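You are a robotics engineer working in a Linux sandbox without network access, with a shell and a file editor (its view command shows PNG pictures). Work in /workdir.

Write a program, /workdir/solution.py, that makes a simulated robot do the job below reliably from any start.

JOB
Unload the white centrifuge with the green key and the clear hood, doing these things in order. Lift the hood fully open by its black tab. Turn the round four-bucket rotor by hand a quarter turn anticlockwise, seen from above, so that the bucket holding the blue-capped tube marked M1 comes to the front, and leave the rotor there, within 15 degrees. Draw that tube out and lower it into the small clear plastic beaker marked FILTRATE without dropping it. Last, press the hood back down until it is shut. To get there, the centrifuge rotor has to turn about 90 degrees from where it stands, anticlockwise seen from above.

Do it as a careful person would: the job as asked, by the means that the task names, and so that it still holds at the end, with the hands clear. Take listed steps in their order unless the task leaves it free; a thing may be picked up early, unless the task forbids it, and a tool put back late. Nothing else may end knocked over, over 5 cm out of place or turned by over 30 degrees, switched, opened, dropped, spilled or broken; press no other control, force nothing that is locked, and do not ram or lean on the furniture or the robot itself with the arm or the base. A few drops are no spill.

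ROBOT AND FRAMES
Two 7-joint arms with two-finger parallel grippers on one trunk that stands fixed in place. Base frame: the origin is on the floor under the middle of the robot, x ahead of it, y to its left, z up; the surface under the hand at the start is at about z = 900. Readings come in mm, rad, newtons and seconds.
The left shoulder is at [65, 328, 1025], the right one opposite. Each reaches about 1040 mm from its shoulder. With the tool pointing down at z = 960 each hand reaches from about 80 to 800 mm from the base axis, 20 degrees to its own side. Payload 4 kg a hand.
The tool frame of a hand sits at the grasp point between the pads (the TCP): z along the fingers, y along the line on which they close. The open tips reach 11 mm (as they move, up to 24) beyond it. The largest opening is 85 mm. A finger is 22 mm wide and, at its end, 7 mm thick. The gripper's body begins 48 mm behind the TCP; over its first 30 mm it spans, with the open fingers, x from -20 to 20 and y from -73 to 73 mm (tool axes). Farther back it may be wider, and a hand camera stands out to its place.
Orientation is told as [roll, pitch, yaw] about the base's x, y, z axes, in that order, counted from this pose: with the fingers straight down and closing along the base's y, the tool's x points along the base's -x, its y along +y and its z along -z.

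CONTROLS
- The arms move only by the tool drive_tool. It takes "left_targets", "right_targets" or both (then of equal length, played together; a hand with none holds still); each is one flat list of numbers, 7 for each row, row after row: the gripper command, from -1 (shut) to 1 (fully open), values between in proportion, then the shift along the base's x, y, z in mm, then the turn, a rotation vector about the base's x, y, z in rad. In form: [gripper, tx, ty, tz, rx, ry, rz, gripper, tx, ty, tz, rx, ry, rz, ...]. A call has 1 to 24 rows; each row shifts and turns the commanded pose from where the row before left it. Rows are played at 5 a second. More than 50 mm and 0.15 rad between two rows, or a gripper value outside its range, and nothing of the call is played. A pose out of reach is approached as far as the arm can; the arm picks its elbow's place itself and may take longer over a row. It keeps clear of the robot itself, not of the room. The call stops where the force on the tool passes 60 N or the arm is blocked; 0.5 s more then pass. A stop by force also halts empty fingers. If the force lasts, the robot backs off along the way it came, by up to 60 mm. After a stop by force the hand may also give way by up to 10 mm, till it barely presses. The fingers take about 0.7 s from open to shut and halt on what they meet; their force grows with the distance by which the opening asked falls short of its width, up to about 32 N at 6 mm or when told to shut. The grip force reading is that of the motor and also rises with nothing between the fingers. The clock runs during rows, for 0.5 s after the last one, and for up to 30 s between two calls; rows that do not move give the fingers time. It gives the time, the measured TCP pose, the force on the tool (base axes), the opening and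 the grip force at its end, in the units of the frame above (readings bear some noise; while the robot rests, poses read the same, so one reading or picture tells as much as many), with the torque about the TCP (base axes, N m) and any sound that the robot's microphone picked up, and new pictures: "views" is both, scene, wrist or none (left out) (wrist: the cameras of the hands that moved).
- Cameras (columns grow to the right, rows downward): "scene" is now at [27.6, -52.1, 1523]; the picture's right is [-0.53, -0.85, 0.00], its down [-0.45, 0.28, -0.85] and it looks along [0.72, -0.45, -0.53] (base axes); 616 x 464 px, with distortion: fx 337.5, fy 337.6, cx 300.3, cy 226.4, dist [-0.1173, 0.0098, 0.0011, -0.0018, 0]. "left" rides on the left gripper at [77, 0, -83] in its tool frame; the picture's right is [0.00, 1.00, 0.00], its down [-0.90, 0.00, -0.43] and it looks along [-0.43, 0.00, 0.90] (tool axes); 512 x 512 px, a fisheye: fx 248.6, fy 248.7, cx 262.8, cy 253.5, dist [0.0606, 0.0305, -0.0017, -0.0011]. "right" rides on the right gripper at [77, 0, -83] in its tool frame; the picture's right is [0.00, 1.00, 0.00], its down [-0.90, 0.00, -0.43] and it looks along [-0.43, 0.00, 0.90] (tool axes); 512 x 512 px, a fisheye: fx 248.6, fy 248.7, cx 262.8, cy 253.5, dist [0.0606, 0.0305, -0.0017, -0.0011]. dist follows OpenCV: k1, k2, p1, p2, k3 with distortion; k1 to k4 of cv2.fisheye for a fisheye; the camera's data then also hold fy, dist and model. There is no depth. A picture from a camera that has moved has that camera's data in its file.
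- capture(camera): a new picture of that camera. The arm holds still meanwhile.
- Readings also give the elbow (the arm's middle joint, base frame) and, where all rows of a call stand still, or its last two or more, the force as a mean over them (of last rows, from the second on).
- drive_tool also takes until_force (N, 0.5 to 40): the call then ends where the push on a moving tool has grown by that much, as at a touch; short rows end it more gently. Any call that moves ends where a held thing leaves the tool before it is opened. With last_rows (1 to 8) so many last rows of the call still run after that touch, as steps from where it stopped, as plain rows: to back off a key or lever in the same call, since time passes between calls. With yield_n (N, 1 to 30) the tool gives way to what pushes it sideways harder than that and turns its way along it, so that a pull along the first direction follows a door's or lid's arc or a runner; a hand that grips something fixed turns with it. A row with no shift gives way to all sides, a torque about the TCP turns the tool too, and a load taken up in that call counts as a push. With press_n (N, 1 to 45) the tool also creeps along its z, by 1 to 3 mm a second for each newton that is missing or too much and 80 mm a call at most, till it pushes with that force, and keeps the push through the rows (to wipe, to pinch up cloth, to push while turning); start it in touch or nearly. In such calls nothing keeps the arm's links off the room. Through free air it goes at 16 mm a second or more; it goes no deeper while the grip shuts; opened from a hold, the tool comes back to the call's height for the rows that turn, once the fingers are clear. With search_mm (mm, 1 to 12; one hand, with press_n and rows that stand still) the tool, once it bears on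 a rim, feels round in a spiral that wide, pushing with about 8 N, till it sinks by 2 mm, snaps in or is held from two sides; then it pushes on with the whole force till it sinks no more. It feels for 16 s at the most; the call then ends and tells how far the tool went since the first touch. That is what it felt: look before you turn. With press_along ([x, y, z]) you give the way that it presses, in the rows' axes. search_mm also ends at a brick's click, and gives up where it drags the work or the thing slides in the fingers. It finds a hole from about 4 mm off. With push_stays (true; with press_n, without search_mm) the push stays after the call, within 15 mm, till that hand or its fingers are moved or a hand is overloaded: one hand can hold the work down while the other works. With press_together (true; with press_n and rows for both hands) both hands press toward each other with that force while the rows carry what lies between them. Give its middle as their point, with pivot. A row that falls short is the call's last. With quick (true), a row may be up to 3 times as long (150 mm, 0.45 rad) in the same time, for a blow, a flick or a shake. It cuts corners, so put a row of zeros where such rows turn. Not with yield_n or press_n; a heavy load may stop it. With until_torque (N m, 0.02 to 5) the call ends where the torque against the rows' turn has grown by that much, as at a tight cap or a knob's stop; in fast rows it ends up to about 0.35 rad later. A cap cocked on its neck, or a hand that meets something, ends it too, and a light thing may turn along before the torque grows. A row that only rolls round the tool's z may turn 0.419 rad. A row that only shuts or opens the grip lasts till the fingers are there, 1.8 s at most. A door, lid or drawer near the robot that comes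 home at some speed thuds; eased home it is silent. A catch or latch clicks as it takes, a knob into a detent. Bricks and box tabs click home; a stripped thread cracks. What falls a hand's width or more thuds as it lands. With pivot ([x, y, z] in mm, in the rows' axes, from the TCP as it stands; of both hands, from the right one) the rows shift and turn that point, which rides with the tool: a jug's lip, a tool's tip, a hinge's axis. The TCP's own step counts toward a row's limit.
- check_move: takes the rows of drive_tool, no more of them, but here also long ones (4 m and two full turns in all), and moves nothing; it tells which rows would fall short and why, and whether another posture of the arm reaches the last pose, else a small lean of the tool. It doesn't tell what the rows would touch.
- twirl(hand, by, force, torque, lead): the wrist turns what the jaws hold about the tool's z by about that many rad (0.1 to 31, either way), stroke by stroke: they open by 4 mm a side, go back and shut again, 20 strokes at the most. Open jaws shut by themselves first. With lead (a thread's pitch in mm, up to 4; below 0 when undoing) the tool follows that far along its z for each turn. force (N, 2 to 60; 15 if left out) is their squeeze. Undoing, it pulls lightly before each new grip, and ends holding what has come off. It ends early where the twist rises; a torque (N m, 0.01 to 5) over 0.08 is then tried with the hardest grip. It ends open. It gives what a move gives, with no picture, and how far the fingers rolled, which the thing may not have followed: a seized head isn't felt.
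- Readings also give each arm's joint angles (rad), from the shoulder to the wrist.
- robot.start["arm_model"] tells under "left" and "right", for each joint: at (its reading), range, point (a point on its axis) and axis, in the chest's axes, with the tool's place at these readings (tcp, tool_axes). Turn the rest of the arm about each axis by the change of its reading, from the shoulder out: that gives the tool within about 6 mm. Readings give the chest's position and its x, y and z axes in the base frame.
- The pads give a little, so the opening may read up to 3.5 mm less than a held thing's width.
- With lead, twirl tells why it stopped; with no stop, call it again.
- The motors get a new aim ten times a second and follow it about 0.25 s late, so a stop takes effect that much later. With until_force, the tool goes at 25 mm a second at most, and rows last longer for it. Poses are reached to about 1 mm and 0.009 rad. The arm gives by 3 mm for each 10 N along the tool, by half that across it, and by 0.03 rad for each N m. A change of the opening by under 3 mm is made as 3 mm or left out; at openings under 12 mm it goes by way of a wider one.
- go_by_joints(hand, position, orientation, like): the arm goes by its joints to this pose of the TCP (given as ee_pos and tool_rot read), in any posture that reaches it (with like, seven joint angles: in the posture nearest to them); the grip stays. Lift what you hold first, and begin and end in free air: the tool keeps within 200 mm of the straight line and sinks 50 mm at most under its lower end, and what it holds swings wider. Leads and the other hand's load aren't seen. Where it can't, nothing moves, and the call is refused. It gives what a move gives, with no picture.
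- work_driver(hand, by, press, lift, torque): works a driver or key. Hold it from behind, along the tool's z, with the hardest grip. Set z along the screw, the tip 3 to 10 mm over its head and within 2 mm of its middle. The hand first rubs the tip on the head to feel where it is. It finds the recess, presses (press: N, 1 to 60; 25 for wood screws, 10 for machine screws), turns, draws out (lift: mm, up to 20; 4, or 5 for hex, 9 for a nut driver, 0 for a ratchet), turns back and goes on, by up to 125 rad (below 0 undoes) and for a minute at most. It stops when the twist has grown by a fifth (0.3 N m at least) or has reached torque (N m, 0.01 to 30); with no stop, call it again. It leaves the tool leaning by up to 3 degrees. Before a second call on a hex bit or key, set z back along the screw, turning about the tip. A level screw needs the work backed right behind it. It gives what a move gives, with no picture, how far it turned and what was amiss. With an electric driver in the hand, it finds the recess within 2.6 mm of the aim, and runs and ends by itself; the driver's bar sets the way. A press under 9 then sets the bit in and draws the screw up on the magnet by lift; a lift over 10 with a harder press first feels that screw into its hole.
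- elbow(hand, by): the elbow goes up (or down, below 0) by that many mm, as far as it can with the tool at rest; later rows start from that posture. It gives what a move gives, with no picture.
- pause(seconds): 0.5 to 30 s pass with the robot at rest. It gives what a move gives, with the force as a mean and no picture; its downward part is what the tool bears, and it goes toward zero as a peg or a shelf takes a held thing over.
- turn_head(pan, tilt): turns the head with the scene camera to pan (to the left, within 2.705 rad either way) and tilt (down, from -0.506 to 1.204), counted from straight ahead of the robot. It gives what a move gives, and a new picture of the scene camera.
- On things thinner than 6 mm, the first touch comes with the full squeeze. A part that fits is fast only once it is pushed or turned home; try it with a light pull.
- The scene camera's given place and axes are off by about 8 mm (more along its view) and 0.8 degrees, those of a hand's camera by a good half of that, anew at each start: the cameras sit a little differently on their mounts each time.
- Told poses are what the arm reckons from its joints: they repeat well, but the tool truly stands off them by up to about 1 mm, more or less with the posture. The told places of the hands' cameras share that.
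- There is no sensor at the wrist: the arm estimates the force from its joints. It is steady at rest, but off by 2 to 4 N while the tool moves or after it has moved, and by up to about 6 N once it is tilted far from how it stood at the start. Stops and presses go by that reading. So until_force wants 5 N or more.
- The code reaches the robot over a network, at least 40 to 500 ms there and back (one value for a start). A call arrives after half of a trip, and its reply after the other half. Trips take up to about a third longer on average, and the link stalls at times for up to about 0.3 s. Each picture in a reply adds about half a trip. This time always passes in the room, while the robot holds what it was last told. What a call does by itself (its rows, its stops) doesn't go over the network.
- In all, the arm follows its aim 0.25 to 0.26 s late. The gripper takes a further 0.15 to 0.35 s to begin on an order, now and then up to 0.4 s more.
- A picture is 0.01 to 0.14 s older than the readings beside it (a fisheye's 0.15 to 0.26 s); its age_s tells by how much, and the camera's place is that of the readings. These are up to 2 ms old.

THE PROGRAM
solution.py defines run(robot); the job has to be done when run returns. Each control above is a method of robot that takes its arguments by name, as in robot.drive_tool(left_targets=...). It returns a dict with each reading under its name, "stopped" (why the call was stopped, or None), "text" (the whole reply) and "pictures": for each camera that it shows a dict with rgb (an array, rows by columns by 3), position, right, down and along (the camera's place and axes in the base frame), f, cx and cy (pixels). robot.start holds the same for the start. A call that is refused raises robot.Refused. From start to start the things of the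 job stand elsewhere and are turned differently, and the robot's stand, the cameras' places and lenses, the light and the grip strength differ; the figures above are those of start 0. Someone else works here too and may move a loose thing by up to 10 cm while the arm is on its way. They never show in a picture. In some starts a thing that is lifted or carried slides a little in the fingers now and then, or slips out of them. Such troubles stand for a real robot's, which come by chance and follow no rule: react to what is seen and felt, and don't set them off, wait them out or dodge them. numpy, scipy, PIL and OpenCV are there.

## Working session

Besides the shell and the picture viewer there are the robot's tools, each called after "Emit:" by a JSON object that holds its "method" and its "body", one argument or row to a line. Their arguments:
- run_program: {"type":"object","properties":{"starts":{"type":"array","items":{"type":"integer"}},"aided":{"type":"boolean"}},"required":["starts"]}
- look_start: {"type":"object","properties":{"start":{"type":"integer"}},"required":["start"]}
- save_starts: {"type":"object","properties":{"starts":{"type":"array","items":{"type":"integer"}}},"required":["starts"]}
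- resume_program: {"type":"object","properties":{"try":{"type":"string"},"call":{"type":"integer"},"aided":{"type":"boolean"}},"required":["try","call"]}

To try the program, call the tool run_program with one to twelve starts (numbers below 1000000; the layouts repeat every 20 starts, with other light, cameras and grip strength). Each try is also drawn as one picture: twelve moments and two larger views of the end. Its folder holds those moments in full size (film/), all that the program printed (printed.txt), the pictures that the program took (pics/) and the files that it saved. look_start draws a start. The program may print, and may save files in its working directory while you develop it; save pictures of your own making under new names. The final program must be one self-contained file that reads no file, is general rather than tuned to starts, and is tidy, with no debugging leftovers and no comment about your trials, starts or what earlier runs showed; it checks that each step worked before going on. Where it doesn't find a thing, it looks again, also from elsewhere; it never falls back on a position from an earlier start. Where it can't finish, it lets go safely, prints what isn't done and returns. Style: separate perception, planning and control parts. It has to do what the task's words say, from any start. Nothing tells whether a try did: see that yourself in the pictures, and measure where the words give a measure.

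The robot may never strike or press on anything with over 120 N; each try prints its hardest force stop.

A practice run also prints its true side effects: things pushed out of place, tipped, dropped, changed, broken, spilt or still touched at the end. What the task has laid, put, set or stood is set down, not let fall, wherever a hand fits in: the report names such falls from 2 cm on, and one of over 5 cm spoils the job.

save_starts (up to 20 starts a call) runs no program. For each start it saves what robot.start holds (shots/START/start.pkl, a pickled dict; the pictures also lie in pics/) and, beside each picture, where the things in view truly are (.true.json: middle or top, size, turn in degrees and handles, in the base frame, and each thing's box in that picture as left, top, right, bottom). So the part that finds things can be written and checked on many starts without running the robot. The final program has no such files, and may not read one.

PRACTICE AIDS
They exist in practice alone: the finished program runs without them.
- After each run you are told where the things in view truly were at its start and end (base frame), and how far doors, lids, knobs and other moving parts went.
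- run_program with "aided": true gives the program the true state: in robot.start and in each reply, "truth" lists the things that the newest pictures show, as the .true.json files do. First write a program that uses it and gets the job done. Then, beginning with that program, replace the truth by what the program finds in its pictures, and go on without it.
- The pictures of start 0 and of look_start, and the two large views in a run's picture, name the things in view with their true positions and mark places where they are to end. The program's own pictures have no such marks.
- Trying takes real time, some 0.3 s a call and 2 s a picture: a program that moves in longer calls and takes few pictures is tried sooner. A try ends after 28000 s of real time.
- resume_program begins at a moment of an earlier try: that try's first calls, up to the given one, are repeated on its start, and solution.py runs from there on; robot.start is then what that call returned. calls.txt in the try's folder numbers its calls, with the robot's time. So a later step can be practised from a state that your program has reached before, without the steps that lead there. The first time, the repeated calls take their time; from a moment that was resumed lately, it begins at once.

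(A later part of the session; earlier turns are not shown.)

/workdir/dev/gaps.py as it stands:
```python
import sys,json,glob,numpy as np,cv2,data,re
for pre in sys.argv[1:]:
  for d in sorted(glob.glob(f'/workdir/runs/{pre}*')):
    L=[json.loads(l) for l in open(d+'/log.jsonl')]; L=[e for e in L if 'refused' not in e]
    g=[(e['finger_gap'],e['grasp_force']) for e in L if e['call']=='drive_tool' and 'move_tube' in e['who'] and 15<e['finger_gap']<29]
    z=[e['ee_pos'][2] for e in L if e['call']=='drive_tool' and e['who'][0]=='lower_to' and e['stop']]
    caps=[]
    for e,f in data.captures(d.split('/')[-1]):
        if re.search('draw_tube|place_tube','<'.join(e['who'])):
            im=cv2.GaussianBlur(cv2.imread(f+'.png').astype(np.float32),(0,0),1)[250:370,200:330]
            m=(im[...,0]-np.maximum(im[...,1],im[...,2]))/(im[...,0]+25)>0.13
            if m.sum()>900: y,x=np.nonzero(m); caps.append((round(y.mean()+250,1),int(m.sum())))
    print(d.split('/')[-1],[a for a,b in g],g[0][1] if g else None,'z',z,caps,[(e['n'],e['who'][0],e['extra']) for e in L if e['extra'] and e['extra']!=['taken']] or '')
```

Emit:
{"method": "run_program", "body": {
  "starts": [60,62,63,64,65,68,69,70,71,73,75,76]
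}}

```text
start 60: the program ran to its end; ended at 244 s after 114 calls; force stops 0; side effects: none; picture: runs/016_start60/film.png
truly, at the start (base frame, mm): centrifuge lid middle [709.0, -525.0, 1047.0], turned to -0.0 degrees (shut 0.0, open 88.0); centrifuge rotor middle [711.0, -527.0, 996.0], turned to -0.0 degrees (shut 0.0, open 360.0); centrifuge tube middle [745.0, -493.0, 1031.0], turned 45.0 degrees; plastic beaker middle [342.0, -360.0, 935.0], turned 8.0 degrees; centrifuge start key middle [567.0, -468.0, 963.0], slid to -0.0 (shut 0.0, open 3.0); centrifuge tube middle [602.0, -233.0, 941.0], turned -141.0 degrees; centrifuge tube middle [634.0, -200.0, 941.0], turned -131.0 degrees; tube rack middle [651.0, -184.0, 915.0], turned -135.0 degrees; mud bench third unit top drawer middle [398.0, -468.0, 768.0], slid to 0.0 (shut 0.0, open 400.0); centrifuge tube middle [667.0, -168.0, 941.0], turned -133.0 degrees; centrifuge middle [686.0, -502.0, 968.0], turned -135.0 degrees
truly, at the end (base frame, mm): centrifuge lid middle [709.0, -525.0, 1047.0], turned to -0.0 degrees (shut 0.0, open 88.0); centrifuge rotor middle [711.0, -527.0, 996.0], turned to 86.9 degrees (shut 0.0, open 360.0); centrifuge tube middle [346.0, -358.0, 941.0], turned 118.0 degrees; plastic beaker middle [344.0, -359.0, 935.0], turned 9.0 degrees; centrifuge start key middle [567.0, -468.0, 963.0], slid to -0.0 (shut 0.0, open 3.0); centrifuge tube middle [602.0, -233.0, 941.0], turned -141.0 degrees; centrifuge tube middle [634.0, -200.0, 941.0], turned -131.0 degrees; centrifuge middle [686.0, -502.0, 968.0], turned -135.0 degrees; centrifuge tube middle [667.0, -168.0, 941.0], turned -133.0 degrees; tube rack middle [651.0, -184.0, 915.0], turned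 -135.0 degrees; water bath start key middle [836.0, -171.0, 959.0], slid to -0.0 (shut 0.0, open 3.0); mud bench third unit top drawer middle [398.0, -468.0, 768.0], slid to 0.0 (shut 0.0, open 400.0)
truly, parts that move: centrifuge lid turns from 0 (shut) to 88 (open) degrees: -0 at the start, -0 to 86.6 on the way, -0 at the end; centrifuge rotor turns from 0 (shut) to 360 (open) degrees: -0 at the start, -1.5 to 87 on the way, 86.9 at the end; centrifuge start key slides from 0 (shut) to 3 (open) mm: -0 at the start, -0 to -0 on the way, -0 at the end; mud bench third unit top drawer slides from 0 (shut) to 400 (open) mm: 0 at the start, 0 to 0 on the way, 0 at the end; water bath start key slides from 0 (shut) to 3 (open) mm: -0 at the start, -0 to -0 on the way, -0 at the end; filter vent valve turns from 0 (shut) to 90 (open) degrees: 90 at the start, 90 to 90 on the way, 90 at the end; water bath temp dial turns from 0 (shut) to 180 (open) degrees: 0 at the start, 0 to 0 on the way, 0 at the end; water bath hood turns from 0 (shut) to 88 (open) degrees: -0 at the start, -0 to -0 on the way, -0 at the end
Done.

start 62: the program ran to its end; ended at 248 s after 116 calls; force stops 0; side effects: none; picture: runs/016_start62/film.png
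truly, at the start (base frame, mm): centrifuge lid middle [525.0, 780.0, 1047.0], turned to -0.0 degrees (shut 0.0, open 88.0); centrifuge rotor middle [527.0, 781.0, 996.0], turned to -0.0 degrees (shut 0.0, open 360.0); centrifuge tube middle [493.0, 815.0, 1031.0], turned 135.0 degrees; plastic beaker middle [566.0, 387.0, 935.0], turned -35.0 degrees; centrifuge tube middle [200.0, 705.0, 941.0], turned -41.0 degrees; centrifuge tube middle [233.0, 672.0, 941.0], turned -51.0 degrees; centrifuge tube middle [168.0, 738.0, 941.0], turned -43.0 degrees; tube rack middle [184.0, 721.0, 915.0], turned -45.0 degrees; water bath start key middle [171.0, 907.0, 959.0], slid to -0.0 (shut 0.0, open 3.0); water bath temp dial middle [115.0, 949.0, 961.0], turned to 0.0 degrees (shut 0.0, open 180.0); centrifuge start key middle [468.0, 637.0, 963.0], slid to -0.0 (shut 0.0, open 3.0); centrifuge middle [502.0, 757.0, 968.0], turned -45.0 degrees; microfibre cloth middle [-68.0, 920.0, 901.0], its own corners [[-288.0, 941.0, 866.0], [-59.0, 713.0, 862.0], [155.0, 915.0, 903.0], [-67.0, 1142.0, 905.0]], 96% lying open; water bath hood middle [199.0, 1076.0, 1061.0], turned to -0.0 degrees (shut 0.0, open 88.0)
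truly, at the end (base frame, mm): centrifuge lid middle [525.0, 780.0, 1047.0], turned to -0.0 degrees (shut 0.0, open 88.0); centrifuge rotor middle [527.0, 781.0, 996.0], turned to 86.8 degrees (shut 0.0, open 360.0); centrifuge tube middle [566.0, 386.0, 941.0], turned -136.0 degrees; plastic beaker middle [566.0, 387.0, 935.0], turned -34.0 degrees; centrifuge start key middle [468.0, 637.0, 963.0], slid to -0.0 (shut 0.0, open 3.0); centrifuge tube middle [233.0, 672.0, 941.0], turned -51.0 degrees; centrifuge tube middle [200.0, 705.0, 941.0], turned -41.0 degrees; centrifuge middle [502.0, 757.0, 968.0], turned -45.0 degrees; centrifuge tube middle [168.0, 738.0, 941.0], turned -43.0 degrees; tube rack middle [184.0, 721.0, 915.0], turned -45.0 degrees; mud bench third unit top drawer middle [468.0, 468.0, 768.0], slid to 0.0 (shut 0.0, open 400.0)
truly, parts that move: centrifuge lid turns from 0 (shut) to 88 (open) degrees: -0 at the start, -0 to 86.6 on the way, -0 at the end; centrifuge rotor turns from 0 (shut) to 360 (open) degrees: -0 at the start, -0.5 to 87 on the way, 86.8 at the end; water bath start key slides from 0 (shut) to 3 (open) mm: -0 at the start, -0 to -0 on the way, -0 at the end; water bath temp dial turns from 0 (shut) to 180 (open) degrees: 0 at the start, 0 to 0 on the way, 0 at the end; centrifuge start key slides from 0 (shut) to 3 (open) mm: -0 at the start, -0 to -0 on the way, -0 at the end; water bath hood turns from 0 (shut) to 88 (open) degrees: -0 at the start, -0 to -0 on the way, -0 at the end; mud bench third unit top drawer slides from 0 (shut) to 400 (open) mm: 0 at the start, 0 to 0 on the way, 0 at the end; filter vent valve turns from 0 (shut) to 90 (open) degrees: 90 at the start, 90 to 90 on the way, 90 at the end
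Done.

start 63: the program ran to its end; ended at 298 s after 133 calls; force stops 0; side effects: none; picture: runs/016_start63/film.png
truly, at the start (base frame, mm): centrifuge lid middle [525.0, 709.0, 1047.0], turned to -0.0 degrees (shut 0.0, open 88.0); centrifuge rotor middle [527.0, 711.0, 996.0], turned to -0.0 degrees (shut 0.0, open 360.0); centrifuge tube middle [493.0, 745.0, 1031.0], turned 135.0 degrees; plastic beaker middle [577.0, 255.0, 935.0], turned -144.0 degrees; centrifuge tube middle [168.0, 667.0, 941.0], turned -43.0 degrees; centrifuge tube middle [200.0, 634.0, 941.0], turned -41.0 degrees; centrifuge tube middle [233.0, 602.0, 941.0], turned -51.0 degrees; tube rack middle [184.0, 651.0, 915.0], turned -45.0 degrees; water bath start key middle [171.0, 836.0, 959.0], slid to -0.0 (shut 0.0, open 3.0); water bath temp dial middle [115.0, 878.0, 961.0], turned to 0.0 degrees (shut 0.0, open 180.0); water bath hood middle [199.0, 1005.0, 1061.0], turned to -0.0 degrees (shut 0.0, open 88.0); centrifuge start key middle [468.0, 567.0, 963.0], slid to -0.0 (shut 0.0, open 3.0); microfibre cloth middle [-68.0, 850.0, 901.0], its own corners [[-288.0, 870.0, 866.0], [-59.0, 642.0, 862.0], [155.0, 844.0, 903.0], [-67.0, 1071.0, 905.0]], 96% lying open; water bath middle [184.0, 990.0, 981.0], turned -45.0 degrees; centrifuge middle [502.0, 686.0, 968.0], turned -45.0 degrees
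truly, at the end (base frame, mm): centrifuge lid middle [525.0, 709.0, 1047.0], turned to -0.0 degrees (shut 0.0, open 88.0); centrifuge rotor middle [527.0, 711.0, 996.0], turned to 88.9 degrees (shut 0.0, open 360.0); centrifuge tube middle [577.0, 253.0, 941.0], turned -135.0 degrees; plastic beaker middle [575.0, 254.0, 935.0], turned -144.0 degrees; centrifuge start key middle [468.0, 567.0, 963.0], slid to -0.0 (shut 0.0, open 3.0); centrifuge tube middle [233.0, 602.0, 941.0], turned -51.0 degrees; centrifuge tube middle [200.0, 634.0, 941.0], turned -41.0 degrees; centrifuge tube middle [168.0, 667.0, 941.0], turned -43.0 degrees; centrifuge middle [502.0, 686.0, 968.0], turned -45.0 degrees; tube rack middle [184.0, 651.0, 915.0], turned -45.0 degrees; water bath start key middle [171.0, 836.0, 959.0], slid to -0.0 (shut 0.0, open 3.0); mud bench third unit top drawer middle [468.0, 398.0, 768.0], slid to 0.0 (shut 0.0, open 400.0)
truly, parts that move: centrifuge lid turns from 0 (shut) to 88 (open) degrees: -0 at the start, -0 to 86.6 on the way, -0 at the end; centrifuge rotor turns from 0 (shut) to 360 (open) degrees: -0 at the start, -0.3 to 88.9 on the way, 88.9 at the end; water bath start key slides from 0 (shut) to 3 (open) mm: -0 at the start, -0 to -0 on the way, -0 at the end; water bath temp dial turns from 0 (shut) to 180 (open) degrees: 0 at the start, 0 to 0 on the way, 0 at the end; water bath hood turns from 0 (shut) to 88 (open) degrees: -0 at the start, -0 to -0 on the way, -0 at the end; centrifuge start key slides from 0 (shut) to 3 (open) mm: -0 at the start, -0 to -0 on the way, -0 at the end; mud bench third unit top drawer slides from 0 (shut) to 400 (open) mm: 0 at the start, 0 to 0 on the way, 0 at the end; filter vent valve turns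 from 0 (shut) to 90 (open) degrees: 90 at the start, 90 to 90 on the way, 90 at the end
Done.

start 64: the program ran to its end; ended at 244 s after 114 calls; force stops 0; side effects: none; picture: runs/016_start64/film.png
truly, at the start (base frame, mm): centrifuge lid middle [709.0, -525.0, 1047.0], turned to -0.0 degrees (shut 0.0, open 88.0); centrifuge rotor middle [711.0, -527.0, 996.0], turned to -0.0 degrees (shut 0.0, open 360.0); centrifuge tube middle [745.0, -493.0, 1031.0], turned 45.0 degrees; plastic beaker middle [281.0, -583.0, 935.0], turned 31.0 degrees; centrifuge start key middle [567.0, -468.0, 963.0], slid to -0.0 (shut 0.0, open 3.0); centrifuge tube middle [602.0, -233.0, 941.0], turned -141.0 degrees; centrifuge tube middle [634.0, -200.0, 941.0], turned -131.0 degrees; tube rack middle [651.0, -184.0, 915.0], turned -135.0 degrees; mud bench third unit top drawer middle [398.0, -468.0, 768.0], slid to 0.0 (shut 0.0, open 400.0); centrifuge tube middle [667.0, -168.0, 941.0], turned -133.0 degrees; centrifuge middle [686.0, -502.0, 968.0], turned -135.0 degrees
truly, at the end (base frame, mm): centrifuge lid middle [708.0, -524.0, 1047.0], turned to -0.0 degrees (shut 0.0, open 88.0); centrifuge rotor middle [710.0, -526.0, 996.0], turned to 91.4 degrees (shut 0.0, open 360.0); centrifuge tube middle [280.0, -585.0, 941.0], turned 166.0 degrees; plastic beaker middle [280.0, -584.0, 935.0], turned 31.0 degrees; centrifuge start key middle [566.0, -466.0, 963.0], slid to -0.0 (shut 0.0, open 3.0); centrifuge tube middle [602.0, -233.0, 941.0], turned -141.0 degrees; centrifuge tube middle [634.0, -200.0, 941.0], turned -131.0 degrees; centrifuge middle [685.0, -501.0, 968.0], turned -135.0 degrees; centrifuge tube middle [667.0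, -168.0, 941.0], turned -133.0 degrees; tube rack middle [651.0, -184.0, 915.0], turned -135.0 degrees; water bath start key middle [836.0, -171.0, 959.0], slid to -0.0 (shut 0.0, open 3.0); mud bench third unit top drawer middle [398.0, -468.0, 768.0], slid to 0.0 (shut 0.0, open 400.0)
truly, parts that move: centrifuge lid turns from 0 (shut) to 88 (open) degrees: -0 at the start, -0 to 87.4 on the way, -0 at the end; centrifuge rotor turns from 0 (shut) to 360 (open) degrees: -0 at the start, -0 to 91.4 on the way, 91.4 at the end; centrifuge start key slides from 0 (shut) to 3 (open) mm: -0 at the start, -0 to -0 on the way, -0 at the end; mud bench third unit top drawer slides from 0 (shut) to 400 (open) mm: 0 at the start, 0 to 0 on the way, 0 at the end; water bath start key slides from 0 (shut) to 3 (open) mm: -0 at the start, -0 to -0 on the way, -0 at the end; filter vent valve turns from 0 (shut) to 90 (open) degrees: 90 at the start, 90 to 90 on the way, 90 at the end; water bath temp dial turns from 0 (shut) to 180 (open) degrees: 0 at the start, 0 to 0 on the way, 0 at the end; water bath hood turns from 0 (shut) to 88 (open) degrees: -0 at the start, -0 to -0 on the way, -0 at the end
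Done.

start 65: the program ran to its end; ended at 245 s after 113 calls; force stops 0; side effects: none; picture: runs/016_start65/film.png
truly, at the start (base frame, mm): centrifuge lid middle [709.0, -525.0, 1047.0], turned to -0.0 degrees (shut 0.0, open 88.0); centrifuge rotor middle [711.0, -527.0, 996.0], turned to -0.0 degrees (shut 0.0, open 360.0); centrifuge tube middle [745.0, -493.0, 1031.0], turned 45.0 degrees; plastic beaker middle [472.0, -382.0, 935.0], turned -115.0 degrees; centrifuge start key middle [567.0, -468.0, 963.0], slid to -0.0 (shut 0.0, open 3.0); centrifuge tube middle [602.0, -233.0, 941.0], turned -141.0 degrees; centrifuge tube middle [634.0, -200.0, 941.0], turned -131.0 degrees; tube rack middle [651.0, -184.0, 915.0], turned -135.0 degrees; mud bench third unit top drawer middle [398.0, -468.0, 768.0], slid to 0.0 (shut 0.0, open 400.0); centrifuge tube middle [667.0, -168.0, 941.0], turned -133.0 degrees; centrifuge middle [686.0, -502.0, 968.0], turned -135.0 degrees
truly, at the end (base frame, mm): centrifuge lid middle [709.0, -525.0, 1047.0], turned to -0.0 degrees (shut 0.0, open 88.0); centrifuge rotor middle [711.0, -527.0, 996.0], turned to 86.4 degrees (shut 0.0, open 360.0); centrifuge tube middle [474.0, -379.0, 941.0], turned 133.0 degrees; plastic beaker middle [474.0, -380.0, 935.0], turned -115.0 degrees; centrifuge start key middle [567.0, -468.0, 963.0], slid to -0.0 (shut 0.0, open 3.0); centrifuge tube middle [602.0, -233.0, 941.0], turned -141.0 degrees; centrifuge tube middle [634.0, -200.0, 941.0], turned -131.0 degrees; centrifuge middle [686.0, -502.0, 968.0], turned -135.0 degrees; centrifuge tube middle [667.0, -168.0, 941.0], turned -133.0 degrees; tube rack middle [651.0, -184.0, 915.0], turned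 -135.0 degrees; water bath start key middle [836.0, -171.0, 959.0], slid to -0.0 (shut 0.0, open 3.0); mud bench third unit top drawer middle [398.0, -468.0, 768.0], slid to 0.0 (shut 0.0, open 400.0)
truly, parts that move: centrifuge lid turns from 0 (shut) to 88 (open) degrees: -0 at the start, -0 to 86.5 on the way, -0 at the end; centrifuge rotor turns from 0 (shut) to 360 (open) degrees: -0 at the start, -0.1 to 86.8 on the way, 86.4 at the end; centrifuge start key slides from 0 (shut) to 3 (open) mm: -0 at the start, -0 to -0 on the way, -0 at the end; mud bench third unit top drawer slides from 0 (shut) to 400 (open) mm: 0 at the start, 0 to 0 on the way, 0 at the end; water bath start key slides from 0 (shut) to 3 (open) mm: -0 at the start, -0 to -0 on the way, -0 at the end; filter vent valve turns from 0 (shut) to 90 (open) degrees: 90 at the start, 90 to 90 on the way, 90 at the end; water bath temp dial turns from 0 (shut) to 180 (open) degrees: 0 at the start, 0 to 0 on the way, 0 at the end; water bath hood turns from 0 (shut) to 88 (open) degrees: -0 at the start, -0 to -0 on the way, -0 at the end
Done.

start 68: the program ran to its end; ended at 237 s after 112 calls; force stops 0; side effects: none; picture: runs/016_start68/film.png
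truly, at the start (base frame, mm): centrifuge lid middle [873.0, 230.0, 1047.0], turned to -0.0 degrees (shut 0.0, open 88.0); centrifuge rotor middle [875.0, 230.0, 996.0], turned to -0.0 degrees (shut 0.0, open 360.0); centrifuge tube middle [875.0, 278.0, 1031.0], turned 90.0 degrees; plastic beaker middle [502.0, 242.0, 935.0], turned 162.0 degrees; centrifuge tube middle [590.0, 361.0, 941.0], turned -96.0 degrees; centrifuge tube middle [590.0, 407.0, 941.0], turned -86.0 degrees; centrifuge tube middle [590.0, 453.0, 941.0], turned -88.0 degrees; tube rack middle [590.0, 430.0, 915.0], turned -90.0 degrees; filter pump switch middle [761.0, -270.0, 965.0], turned to 0.0 degrees (shut 0.0, open 90.0); centrifuge start key middle [732.0, 170.0, 963.0], slid to -0.0 (shut 0.0, open 3.0); water bath start key middle [712.0, 570.0, 959.0], slid to -0.0 (shut 0.0, open 3.0)
truly, at the end (base frame, mm): centrifuge lid middle [873.0, 230.0, 1047.0], turned to -0.0 degrees (shut 0.0, open 88.0); centrifuge rotor middle [875.0, 230.0, 996.0], turned to 89.2 degrees (shut 0.0, open 360.0); centrifuge tube middle [500.0, 241.0, 941.0], turned -159.0 degrees; plastic beaker middle [501.0, 241.0, 935.0], turned 161.0 degrees; centrifuge start key middle [731.0, 170.0, 963.0], slid to -0.0 (shut 0.0, open 3.0); centrifuge tube middle [590.0, 361.0, 941.0], turned -96.0 degrees; centrifuge tube middle [590.0, 407.0, 941.0], turned -86.0 degrees; centrifuge middle [840.0, 230.0, 968.0], turned -90.0 degrees; centrifuge tube middle [590.0, 453.0, 941.0], turned -88.0 degrees; tube rack middle [590.0, 430.0, 915.0], turned -90.0 degrees; water bath start key middle [712.0, 570.0, 959.0], slid to -0.0 (shut 0.0, open 3.0); filter pump switch middle [761.0, -270.0, 965.0], turned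 to 0.0 degrees (shut 0.0, open 90.0); mud bench third unit top drawer middle [612.0, 50.0, 768.0], slid to 0.0 (shut 0.0, open 400.0)
truly, parts that move: centrifuge lid turns from 0 (shut) to 88 (open) degrees: -0 at the start, -0 to 86.8 on the way, -0 at the end; centrifuge rotor turns from 0 (shut) to 360 (open) degrees: -0 at the start, -0 to 89.3 on the way, 89.2 at the end; filter pump switch turns from 0 (shut) to 90 (open) degrees: 0 at the start, 0 to 0 on the way, 0 at the end; centrifuge start key slides from 0 (shut) to 3 (open) mm: -0 at the start, -0 to -0 on the way, -0 at the end; water bath start key slides from 0 (shut) to 3 (open) mm: -0 at the start, -0 to -0 on the way, -0 at the end; mud bench third unit top drawer slides from 0 (shut) to 400 (open) mm: 0 at the start, 0 to 0 on the way, 0 at the end; filter vent valve turns from 0 (shut) to 90 (open) degrees: 90 at the start, 90 to 90 on the way, 90 at the end; water bath temp dial turns from 0 (shut) to 180 (open) degrees: 0 at the start, 0 to 0 on the way, 0 at the end
Done.

start 69: the program ran to its end; ended at 255 s after 115 calls; force stops 0; side effects: none; picture: runs/016_start69/film.png
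truly, at the start (base frame, mm): centrifuge lid middle [709.0, -525.0, 1047.0], turned to -0.0 degrees (shut 0.0, open 88.0); centrifuge rotor middle [711.0, -527.0, 996.0], turned to -0.0 degrees (shut 0.0, open 360.0); centrifuge tube middle [745.0, -493.0, 1031.0], turned 45.0 degrees; plastic beaker middle [361.0, -453.0, 935.0], turned 7.0 degrees; centrifuge start key middle [567.0, -468.0, 963.0], slid to -0.0 (shut 0.0, open 3.0); centrifuge tube middle [602.0, -233.0, 941.0], turned -141.0 degrees; centrifuge tube middle [634.0, -200.0, 941.0], turned -131.0 degrees; tube rack middle [651.0, -184.0, 915.0], turned -135.0 degrees; mud bench third unit top drawer middle [398.0, -468.0, 768.0], slid to 0.0 (shut 0.0, open 400.0); centrifuge tube middle [667.0, -168.0, 941.0], turned -133.0 degrees; centrifuge middle [686.0, -502.0, 968.0], turned -135.0 degrees
truly, at the end (base frame, mm): centrifuge lid middle [709.0, -525.0, 1047.0], turned to -0.0 degrees (shut 0.0, open 88.0); centrifuge rotor middle [711.0, -527.0, 996.0], turned to 90.4 degrees (shut 0.0, open 360.0); centrifuge tube middle [360.0, -454.0, 941.0], turned 121.0 degrees; plastic beaker middle [360.0, -453.0, 935.0], turned 7.0 degrees; centrifuge start key middle [567.0, -468.0, 963.0], slid to -0.0 (shut 0.0, open 3.0); centrifuge tube middle [602.0, -233.0, 941.0], turned -141.0 degrees; centrifuge tube middle [634.0, -200.0, 941.0], turned -131.0 degrees; centrifuge middle [686.0, -502.0, 968.0], turned -135.0 degrees; centrifuge tube middle [667.0, -168.0, 941.0], turned -133.0 degrees; tube rack middle [651.0, -184.0, 915.0], turned -135.0 degrees; water bath start key middle [836.0, -171.0, 959.0], slid to -0.0 (shut 0.0, open 3.0); mud bench third unit top drawer middle [398.0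, -468.0, 768.0], slid to 0.0 (shut 0.0, open 400.0)
truly, parts that move: centrifuge lid turns from 0 (shut) to 88 (open) degrees: -0 at the start, -0 to 86.7 on the way, -0 at the end; centrifuge rotor turns from 0 (shut) to 360 (open) degrees: -0 at the start, -0 to 90.4 on the way, 90.4 at the end; centrifuge start key slides from 0 (shut) to 3 (open) mm: -0 at the start, -0 to -0 on the way, -0 at the end; mud bench third unit top drawer slides from 0 (shut) to 400 (open) mm: 0 at the start, 0 to 0 on the way, 0 at the end; water bath start key slides from 0 (shut) to 3 (open) mm: -0 at the start, -0 to -0 on the way, -0 at the end; water bath temp dial turns from 0 (shut) to 180 (open) degrees: 0 at the start, 0 to 0 on the way, 0 at the end; water bath hood turns from 0 (shut) to 88 (open) degrees: -0 at the start, -0 to -0 on the way, -0 at the end; filter pump switch turns from 0 (shut) to 90 (open) degrees: 0 at the start, 0 to 0 on the way, 0 at the end
Done.

start 70: the program ran to its end; ended at 238 s after 114 calls; force stops 0; side effects: none; picture: runs/016_start70/film.png
truly, at the start (base frame, mm): centrifuge lid middle [709.0, -525.0, 1047.0], turned to -0.0 degrees (shut 0.0, open 88.0); centrifuge rotor middle [711.0, -527.0, 996.0], turned to -0.0 degrees (shut 0.0, open 360.0); centrifuge tube middle [745.0, -493.0, 1031.0], turned 45.0 degrees; plastic beaker middle [228.0, -474.0, 935.0], turned -12.0 degrees; centrifuge start key middle [567.0, -468.0, 963.0], slid to -0.0 (shut 0.0, open 3.0); centrifuge tube middle [602.0, -233.0, 941.0], turned -141.0 degrees; centrifuge tube middle [634.0, -200.0, 941.0], turned -131.0 degrees; tube rack middle [651.0, -184.0, 915.0], turned -135.0 degrees; mud bench third unit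 top drawer middle [398.0, -468.0, 768.0], slid to 0.0 (shut 0.0, open 400.0); centrifuge tube middle [667.0, -168.0, 941.0], turned -133.0 degrees; centrifuge middle [686.0, -502.0, 968.0], turned -135.0 degrees
truly, at the end (base frame, mm): centrifuge lid middle [709.0, -525.0, 1047.0], turned to -0.0 degrees (shut 0.0, open 88.0); centrifuge rotor middle [711.0, -527.0, 996.0], turned to 88.6 degrees (shut 0.0, open 360.0); centrifuge tube middle [229.0, -471.0, 941.0], turned 68.0 degrees; plastic beaker middle [228.0, -474.0, 935.0], turned -12.0 degrees; centrifuge start key middle [567.0, -468.0, 963.0], slid to -0.0 (shut 0.0, open 3.0); centrifuge tube middle [602.0, -233.0, 941.0], turned -141.0 degrees; centrifuge tube middle [634.0, -200.0, 941.0], turned -131.0 degrees; centrifuge middle [686.0, -502.0, 968.0], turned -135.0 degrees; centrifuge tube middle [667.0, -168.0, 941.0], turned -133.0 degrees; tube rack middle [651.0, -184.0, 915.0], turned -135.0 degrees; water bath start key middle [836.0, -171.0, 959.0], slid to -0.0 (shut 0.0, open 3.0); mud bench third unit top drawer middle [398.0, -468.0, 768.0], slid to 0.0 (shut 0.0, open 400.0)
truly, parts that move: centrifuge lid turns from 0 (shut) to 88 (open) degrees: -0 at the start, -0 to 86.6 on the way, -0 at the end; centrifuge rotor turns from 0 (shut) to 360 (open) degrees: -0 at the start, -1.9 to 88.6 on the way, 88.6 at the end; centrifuge start key slides from 0 (shut) to 3 (open) mm: -0 at the start, -0 to -0 on the way, -0 at the end; mud bench third unit top drawer slides from 0 (shut) to 400 (open) mm: 0 at the start, 0 to 0 on the way, 0 at the end; water bath start key slides from 0 (shut) to 3 (open) mm: -0 at the start, -0 to -0 on the way, -0 at the end; water bath temp dial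 turns from 0 (shut) to 180 (open) degrees: 0 at the start, 0 to 0 on the way, 0 at the end; water bath hood turns from 0 (shut) to 88 (open) degrees: -0 at the start, -0 to -0 on the way, -0 at the end; filter pump switch turns from 0 (shut) to 90 (open) degrees: 0 at the start, 0 to 0 on the way, 0 at the end
Done.

start 71: the program ran to its end; ended at 229 s after 111 calls; force stops 0; side effects: none; picture: runs/016_start71/film.png
truly, at the start (base frame, mm): centrifuge lid middle [744.0, -490.0, 1047.0], turned to -0.0 degrees (shut 0.0, open 88.0); centrifuge rotor middle [746.0, -491.0, 996.0], turned to -0.0 degrees (shut 0.0, open 360.0); centrifuge tube middle [780.0, -457.0, 1031.0], turned 45.0 degrees; plastic beaker middle [554.0, -269.0, 935.0], turned -84.0 degrees; centrifuge start key middle [602.0, -432.0, 963.0], slid to -0.0 (shut 0.0, open 3.0); centrifuge tube middle [637.0, -197.0, 941.0], turned -141.0 degrees; mud bench third unit top drawer middle [433.0, -433.0, 768.0], slid to 0.0 (shut 0.0, open 400.0); centrifuge tube middle [670.0, -165.0, 941.0], turned -131.0 degrees; tube rack middle [686.0, -148.0, 915.0], turned -135.0 degrees; centrifuge middle [721.0, -467.0, 968.0], turned -135.0 degrees; centrifuge tube middle [702.0, -132.0, 941.0], turned -133.0 degrees
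truly, at the end (base frame, mm): centrifuge lid middle [744.0, -490.0, 1047.0], turned to -0.0 degrees (shut 0.0, open 88.0); centrifuge rotor middle [746.0, -491.0, 996.0], turned to 93.4 degrees (shut 0.0, open 360.0); centrifuge tube middle [551.0, -272.0, 941.0], turned 137.0 degrees; plastic beaker middle [552.0, -271.0, 935.0], turned -84.0 degrees; centrifuge start key middle [602.0, -432.0, 963.0], slid to -0.0 (shut 0.0, open 3.0); centrifuge tube middle [637.0, -197.0, 941.0], turned -141.0 degrees; centrifuge tube middle [670.0, -165.0, 941.0], turned -131.0 degrees; centrifuge middle [721.0, -467.0, 968.0], turned -135.0 degrees; centrifuge tube middle [702.0, -132.0, 941.0], turned -133.0 degrees; tube rack middle [686.0, -148.0, 915.0], turned -135.0 degrees; water bath start key middle [871.0, -136.0, 959.0], slid to -0.0 (shut 0.0, open 3.0); mud bench third unit top drawer middle [433.0, -433.0, 768.0], slid to 0.0 (shut 0.0, open 400.0)
truly, parts that move: centrifuge lid turns from 0 (shut) to 88 (open) degrees: -0 at the start, -0 to 86.6 on the way, -0 at the end; centrifuge rotor turns from 0 (shut) to 360 (open) degrees: -0 at the start, -0 to 93.4 on the way, 93.4 at the end; centrifuge start key slides from 0 (shut) to 3 (open) mm: -0 at the start, -0 to -0 on the way, -0 at the end; mud bench third unit top drawer slides from 0 (shut) to 400 (open) mm: 0 at the start, 0 to 0 on the way, 0 at the end; water bath start key slides from 0 (shut) to 3 (open) mm: -0 at the start, -0 to -0 on the way, -0 at the end; filter vent valve turns from 0 (shut) to 90 (open) degrees: 90 at the start, 90 to 90 on the way, 90 at the end; water bath temp dial turns from 0 (shut) to 180 (open) degrees: 0 at the start, 0 to 0 on the way, 0 at the end; water bath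 hood turns from 0 (shut) to 88 (open) degrees: -0 at the start, -0 to -0 on the way, -0 at the end
Done.

start 73: the program ran to its end; ended at 251 s after 121 calls; force stops 0; side effects: none; picture: runs/016_start73/film.png
truly, at the start (base frame, mm): centrifuge lid middle [709.0, -525.0, 1047.0], turned to -0.0 degrees (shut 0.0, open 88.0); centrifuge rotor middle [711.0, -527.0, 996.0], turned to -0.0 degrees (shut 0.0, open 360.0); centrifuge tube middle [745.0, -493.0, 1031.0], turned 45.0 degrees; plastic beaker middle [362.0, -477.0, 935.0], turned 97.0 degrees; centrifuge start key middle [567.0, -468.0, 963.0], slid to -0.0 (shut 0.0, open 3.0); centrifuge tube middle [602.0, -233.0, 941.0], turned -141.0 degrees; centrifuge tube middle [634.0, -200.0, 941.0], turned -131.0 degrees; tube rack middle [651.0, -184.0, 915.0], turned -135.0 degrees; mud bench third unit top drawer middle [398.0, -468.0, 768.0], slid to 0.0 (shut 0.0, open 400.0); centrifuge tube middle [667.0, -168.0, 941.0], turned -133.0 degrees; centrifuge middle [686.0, -502.0, 968.0], turned -135.0 degrees
truly, at the end (base frame, mm): centrifuge lid middle [709.0, -525.0, 1047.0], turned to -0.0 degrees (shut 0.0, open 88.0); centrifuge rotor middle [711.0, -527.0, 996.0], turned to 87.8 degrees (shut 0.0, open 360.0); centrifuge tube middle [360.0, -476.0, 941.0], turned 114.0 degrees; plastic beaker middle [361.0, -476.0, 935.0], turned 97.0 degrees; centrifuge start key middle [567.0, -468.0, 963.0], slid to -0.0 (shut 0.0, open 3.0); centrifuge tube middle [602.0, -233.0, 941.0], turned -141.0 degrees; centrifuge tube middle [634.0, -200.0, 941.0], turned -131.0 degrees; centrifuge middle [686.0, -502.0, 968.0], turned -135.0 degrees; centrifuge tube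 middle [667.0, -168.0, 941.0], turned -133.0 degrees; tube rack middle [651.0, -184.0, 915.0], turned -135.0 degrees; water bath start key middle [836.0, -171.0, 959.0], slid to -0.0 (shut 0.0, open 3.0); mud bench third unit top drawer middle [398.0, -468.0, 768.0], slid to 0.0 (shut 0.0, open 400.0)
truly, parts that move: centrifuge lid turns from 0 (shut) to 88 (open) degrees: -0 at the start, -0 to 86.6 on the way, -0 at the end; centrifuge rotor turns from 0 (shut) to 360 (open) degrees: -0 at the start, -4 to 87.8 on the way, 87.8 at the end; centrifuge start key slides from 0 (shut) to 3 (open) mm: -0 at the start, -0 to -0 on the way, -0 at the end; mud bench third unit top drawer slides from 0 (shut) to 400 (open) mm: 0 at the start, 0 to 0 on the way, 0 at the end; water bath start key slides from 0 (shut) to 3 (open) mm: -0 at the start, -0 to -0 on the way, -0 at the end; water bath temp dial turns from 0 (shut) to 180 (open) degrees: 0 at the start, 0 to 0 on the way, 0 at the end; water bath hood turns from 0 (shut) to 88 (open) degrees: -0 at the start, -0 to -0 on the way, -0 at the end; filter pump switch turns from 0 (shut) to 90 (open) degrees: 0 at the start, 0 to 0 on the way, 0 at the end
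Done.

start 75: the program ran to its end; ended at 255 s after 113 calls; force stops 0; side effects: none; picture: runs/016_start75/film.png
truly, at the start (base frame, mm): centrifuge lid middle [709.0, -525.0, 1047.0], turned to -0.0 degrees (shut 0.0, open 88.0); centrifuge rotor middle [711.0, -527.0, 996.0], turned to -0.0 degrees (shut 0.0, open 360.0); centrifuge tube middle [745.0, -493.0, 1031.0], turned 45.0 degrees; plastic beaker middle [481.0, -351.0, 935.0], turned -140.0 degrees; centrifuge start key middle [567.0, -468.0, 963.0], slid to -0.0 (shut 0.0, open 3.0); centrifuge tube middle [602.0, -233.0, 941.0], turned -141.0 degrees; centrifuge tube middle [634.0, -200.0, 941.0], turned -131.0 degrees; tube rack middle [651.0, -184.0, 915.0], turned -135.0 degrees; mud bench third unit top drawer middle [398.0, -468.0, 768.0], slid to 0.0 (shut 0.0, open 400.0); centrifuge tube middle [667.0, -168.0, 941.0], turned -133.0 degrees; centrifuge middle [686.0, -502.0, 968.0], turned -135.0 degrees
truly, at the end (base frame, mm): centrifuge lid middle [709.0, -525.0, 1047.0], turned to -0.0 degrees (shut 0.0, open 88.0); centrifuge rotor middle [711.0, -527.0, 996.0], turned to 87.7 degrees (shut 0.0, open 360.0); centrifuge tube middle [480.0, -350.0, 941.0], turned 133.0 degrees; plastic beaker middle [481.0, -351.0, 935.0], turned -140.0 degrees; centrifuge start key middle [567.0, -468.0, 963.0], slid to -0.0 (shut 0.0, open 3.0); centrifuge tube middle [602.0, -233.0, 941.0], turned -141.0 degrees; centrifuge tube middle [634.0, -200.0, 941.0], turned -131.0 degrees; centrifuge middle [686.0, -502.0, 968.0], turned -135.0 degrees; centrifuge tube middle [667.0, -168.0, 941.0], turned -133.0 degrees; tube rack middle [651.0, -184.0, 915.0], turned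 -135.0 degrees; water bath start key middle [836.0, -171.0, 959.0], slid to -0.0 (shut 0.0, open 3.0); mud bench third unit top drawer middle [398.0, -468.0, 768.0], slid to 0.0 (shut 0.0, open 400.0)
truly, parts that move: centrifuge lid turns from 0 (shut) to 88 (open) degrees: -0 at the start, -0 to 86.6 on the way, -0 at the end; centrifuge rotor turns from 0 (shut) to 360 (open) degrees: -0 at the start, -1.4 to 87.7 on the way, 87.7 at the end; centrifuge start key slides from 0 (shut) to 3 (open) mm: -0 at the start, -0 to -0 on the way, -0 at the end; mud bench third unit top drawer slides from 0 (shut) to 400 (open) mm: 0 at the start, 0 to 0 on the way, 0 at the end; water bath start key slides from 0 (shut) to 3 (open) mm: -0 at the start, -0 to -0 on the way, -0 at the end; filter vent valve turns from 0 (shut) to 90 (open) degrees: 90 at the start, 90 to 90 on the way, 90 at the end; water bath temp dial turns from 0 (shut) to 180 (open) degrees: 0 at the start, 0 to 0 on the way, 0 at the end; water bath hood turns from 0 (shut) to 88 (open) degrees: -0 at the start, -0 to -0 on the way, -0 at the end
Done.

start 76: the program ran to its end; ended at 291 s after 113 calls; force stops 0; side effects: none; picture: runs/016_start76/film.png
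truly, at the start (base frame, mm): centrifuge lid middle [709.0, -525.0, 1047.0], turned to -0.0 degrees (shut 0.0, open 88.0); centrifuge rotor middle [711.0, -527.0, 996.0], turned to -0.0 degrees (shut 0.0, open 360.0); centrifuge tube middle [745.0, -493.0, 1031.0], turned 45.0 degrees; plastic beaker middle [332.0, -386.0, 935.0], turned 152.0 degrees; centrifuge start key middle [567.0, -468.0, 963.0], slid to -0.0 (shut 0.0, open 3.0); centrifuge tube middle [602.0, -233.0, 941.0], turned -141.0 degrees; centrifuge tube middle [634.0, -200.0, 941.0], turned -131.0 degrees; tube rack middle [651.0, -184.0, 915.0], turned -135.0 degrees; mud bench third unit top drawer middle [398.0, -468.0, 768.0], slid to 0.0 (shut 0.0, open 400.0); centrifuge tube middle [667.0, -168.0, 941.0], turned -133.0 degrees; centrifuge middle [686.0, -502.0, 968.0], turned -135.0 degrees
truly, at the end (base frame, mm): centrifuge lid middle [709.0, -525.0, 1047.0], turned to -0.0 degrees (shut 0.0, open 88.0); centrifuge rotor middle [711.0, -527.0, 996.0], turned to 89.4 degrees (shut 0.0, open 360.0); centrifuge tube middle [332.0, -384.0, 941.0], turned 115.0 degrees; plastic beaker middle [332.0, -386.0, 935.0], turned 152.0 degrees; centrifuge start key middle [567.0, -468.0, 963.0], slid to -0.0 (shut 0.0, open 3.0); centrifuge tube middle [602.0, -233.0, 941.0], turned -141.0 degrees; centrifuge tube middle [634.0, -200.0, 941.0], turned -131.0 degrees; centrifuge middle [686.0, -502.0, 968.0], turned -135.0 degrees; centrifuge tube middle [667.0, -168.0, 941.0], turned -133.0 degrees; tube rack middle [651.0, -184.0, 915.0], turned -135.0 degrees; water bath start key middle [836.0, -171.0, 959.0], slid to -0.0 (shut 0.0, open 3.0); mud bench third unit top drawer middle [398.0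, -468.0, 768.0], slid to 0.0 (shut 0.0, open 400.0)
truly, parts that move: centrifuge lid turns from 0 (shut) to 88 (open) degrees: -0 at the start, -0 to 86.6 on the way, -0 at the end; centrifuge rotor turns from 0 (shut) to 360 (open) degrees: -0 at the start, -0.2 to 89.5 on the way, 89.4 at the end; centrifuge start key slides from 0 (shut) to 3 (open) mm: -0 at the start, -0 to -0 on the way, -0 at the end; mud bench third unit top drawer slides from 0 (shut) to 400 (open) mm: 0 at the start, 0 to 0 on the way, 0 at the end; water bath start key slides from 0 (shut) to 3 (open) mm: -0 at the start, -0 to -0 on the way, -0 at the end; filter vent valve turns from 0 (shut) to 90 (open) degrees: 90 at the start, 90 to 90 on the way, 90 at the end; water bath temp dial turns from 0 (shut) to 180 (open) degrees: 0 at the start, 0 to 0 on the way, 0 at the end; water bath hood turns from 0 (shut) to 88 (open) degrees: -0 at the start, -0 to -0 on the way, -0 at the end
Done.
```

```bash
cd /workdir/dev; cat > vis.py <<'E'
import sys,json,glob,collections,numpy as np
S=collections.defaultdict(list)
for pre in sys.argv[1:]:
  for d in sorted(glob.glob(f'/workdir/runs/{pre}*')):
    n=d.split('start')[-1]
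    V=[json.loads(l) for l in open(d+'/vision.txt')]
    k=0
    for i,(name,who,nv,r) in enumerate(V):
        key=(name,who[0],who[1] if name=='beaker_fit' else '',nv)
        if who[0]=='beaker_is_below': key+=(k%2,); k+=1
        if name in('hood_fit','beaker_fit','centrifuge_fit'): S[key].append((r[1],n))
        elif name=='cap_in_beaker': S[key].append((float(r),n))
        else: S[key].append((float(r is not None),n))
    L=[json.loads(l) for l in open(d+'/log.jsonl')]
    c=collections.Counter(e['who'][-1] for e in L)
    print(n,list(c.values()),'hood',[r[0] for name,who,nv,r in V if name=='hood_fit'],'rotor',[r[0][4] for name,who,nv,r in V if who[0]=='rotor_bearing'],'stops',[e['who'][0] for e in L if e.get('stop') or 'refused' in e])
for k,v in S.items():
    v=sorted(v); print(k,len(v),'low',v[:4],'med',v[len(v)//2][0])
E
python3 vis.py 016; python3 gaps.py 016 | sed 's/np.float64//g' | cut -c1-220
```

```text
60 [9, 7, 31, 23, 19, 25] hood [0.0, 72.8, 78.4, 78.4, 0.0] rotor [90.0, 133.4, 177.0, 177.0] stops ['lower_to', 'press_shut']
62 [9, 7, 31, 25, 19, 25] hood [0.0, 72.4, 78.0, 78.0, 0.0] rotor [90.0, 131.4, 177.1, 176.9] stops ['lower_to', 'press_shut']
63 [9, 7, 31, 23, 19, 44] hood [0.0, 76.4, 79.6, 78.8, 36.4, 36.4, 0.0] rotor [90.0, 132.2, 178.8, 178.9] stops ['lower_to', 'swing_tab', 'press_shut']
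64 [9, 7, 31, 21, 21, 25] hood [0.0, 72.8, 78.0, 78.8, 0.0] rotor [90.1, 133.4, -178.8, 181.5] stops ['lower_to', 'press_shut']
65 [9, 7, 32, 21, 19, 25] hood [0.0, 73.2, 78.4, 77.6, 0.0] rotor [90.0, 130.8, 176.8, 176.5] stops ['lower_to', 'press_shut']
68 [9, 7, 29, 21, 21, 25] hood [0.0, 72.4, 78.4, 78.0, 0.0] rotor [90.0, 135.1, 179.4, 179.3] stops ['lower_to', 'press_shut']
69 [9, 7, 31, 22, 21, 25] hood [0.0, 72.4, 78.0, 77.6, 0.0] rotor [90.0, 132.6, -179.5, 180.5] stops ['lower_to', 'press_shut']
70 [9, 7, 30, 22, 21, 25] hood [0.0, 72.0, 78.0, 77.2, 0.0] rotor [89.9, 131.7, 178.3, 178.7] stops ['lower_to', 'press_shut']
71 [9, 7, 30, 21, 19, 25] hood [0.0, 72.0, 77.6, 77.6, 0.0] rotor [90.0, 137.6, -177.1, 183.5] stops ['lower_to', 'press_shut']
73 [9, 7, 38, 23, 19, 25] hood [0.0, 72.4, 72.4, 77.2, 77.6, 0.0] rotor [90.0, 129.4, 177.8, 177.8] stops ['lower_to', 'press_shut']
75 [9, 7, 30, 21, 21, 25] hood [0.0, 75.2, 78.8, 77.6, 0.0] rotor [89.9, 131.3, 177.8, 177.7] stops ['lower_to', 'press_shut']
76 [9, 7, 30, 21, 21, 25] hood [0.0, 72.0, 78.0, 77.2, 0.0] rotor [89.9, 135.4, 179.4, 179.5] stops ['lower_to', 'press_shut']
('centrifuge_fit', 'spot_centrifuge', '', 1) 37 low [(0.0, '60'), (0.0, '71'), (0.0, '73'), (0.31, '68')] med 0.85
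('centrifuge_fit', 'survey_centrifuge', '', 3) 24 low [(0.86, '75'), (0.86, '75'), (0.87, '62'), (0.87, '63')] med 0.88
('tube_bearing', 'survey_centrifuge', '', 1) 36 low [(1.0, '60'), (1.0, '60'), (1.0, '60'), (1.0, '62')] med 1.0
('hood_fit', 'find_centrifuge', '', 3) 12 low [(0.79, '75'), (0.8, '60'), (0.8, '71'), (0.81, '63')] med 0.83
('beaker_fit', 'spot_beaker', 'confirm_beaker', 1) 12 low [(1.0, '60'), (1.0, '62'), (1.0, '63'), (1.0, '64')] med 1.0
('beaker_fit', 'confirm_beaker', 'find_beaker', 2) 12 low [(1.0, '60'), (1.0, '62'), (1.0, '63'), (1.0, '64')] med 1.0
('centrifuge_fit', 'track_centrifuge', '', 1) 75 low [(0.85, '62'), (0.85, '63'), (0.85, '63'), (0.85, '65')] med 0.87
('hood_fit', 'measure_hood', '', 1) 37 low [(0.46, '63'), (0.7, '73'), (0.75, '73'), (0.79, '64')] med 0.96
('tube_bearing', 'measure_rotor', '', 1) 48 low [(0.0, '60'), (0.0, '62'), (0.0, '63'), (0.0, '64')] med 1.0
('centrifuge_fit', 'rotor_bearing', '', 1) 48 low [(0.88, '63'), (0.88, '63'), (0.88, '63'), (0.88, '65')] med 0.9
('beaker_fit', 'spot_beaker', 'place_tube', 1) 24 low [(0.91, '75'), (0.91, '75'), (0.93, '65'), (0.96, '65')] med 1.0
('beaker_fit', 'beaker_is_below', 'lower_tube', 1, 0) 12 low [(0.56, '70'), (0.57, '62'), (0.6, '60'), (0.6, '63')] med 0.61
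('beaker_fit', 'beaker_is_below', 'lower_tube', 1, 1) 12 low [(0.93, '71'), (0.93, '75'), (0.94, '70'), (0.96, '64')] med 0.96
('cap_in_beaker', 'place_tube', '', 1) 12 low [(1.0, '60'), (1.0, '62'), (1.0, '63'), (1.0, '64')] med 1.0
('hood_fit', 'measure_hood', '', 3) 12 low [(0.75, '75'), (0.78, '60'), (0.78, '62'), (0.79, '63')] med 0.8
('hood_fit', 'measure_hood', '', 4) 2 low [(0.47, '63'), (0.72, '73')] med 0.72
016_start60 [25.9, 25.9, 25.9, 25.9, 25.9, 25.9, 25.9] 45.0 z [989.5] [((302.5), 2303), ((302.2), 2327), ((302.3), 2297)] 
016_start62 [25.9, 25.9, 25.9, 25.9, 25.9, 25.9, 25.9] 31.9 z [987.8] [((297.3), 1792), ((297.6), 1771), ((297.4), 1768)] 
016_start63 [25.6, 25.6, 25.6, 25.6, 25.6, 25.6, 25.6] 41.8 z [988.0] [((310.9), 2108), ((311.6), 2154), ((311.8), 2143)] 
016_start64 [25.5, 25.5, 25.5, 25.5, 25.5, 25.5, 25.5] 44.6 z [990.0] [((307.1), 1832), ((307.3), 1822), ((307.5), 1808)] 
016_start65 [26.0, 26.0, 26.0, 26.0, 26.0, 26.0, 26.0] 43.8 z [989.7] [((305.1), 2072), ((305.3), 2065), ((305.3), 2078)] 
016_start68 [26.0, 26.0, 26.0, 26.0, 26.0, 26.0, 26.0] 31.8 z [988.1] [((301.2), 1648), ((299.6), 1411), ((299.7), 1427)] 
016_start69 [25.5, 25.5, 25.5, 25.5, 25.5, 25.5, 25.5, 25.5] 29.6 z [989.9] [((306.9), 2041), ((306.8), 2053), ((306.8), 2058)] 
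016_start70 [26.9, 26.9, 26.9, 26.9, 26.9, 26.9, 26.9, 26.9] 37.0 z [990.3] [((302.1), 1921), ((302.9), 2008), ((302.8), 1968)] 
016_start71 [26.0, 26.0, 26.0, 26.0, 26.0, 26.0, 26.0] 33.9 z [989.2] [((301.7), 1975), ((302.1), 1969), ((302.1), 2017)] 
016_start73 [26.0, 26.0, 26.0, 26.0, 26.0, 26.0, 26.0] 43.9 z [990.7] [((317.4), 2560), ((317.4), 2491), ((317.6), 2485)] 
016_start75 [26.0, 26.0, 26.0, 26.0, 26.0, 26.0, 26.0, 26.0] 25.0 z [989.2] [((308.4), 1723), ((309.1), 1717), ((308.5), 1756)] [(103, 'press_shut', ['heard: thud'])]
016_start76 [25.6, 25.6, 25.6, 25.6, 25.6, 25.6, 25.6, 25.6] 34.6 z [991.4] [((317.1), 1898), ((316.9), 1893), ((317.0), 1891)] 
```

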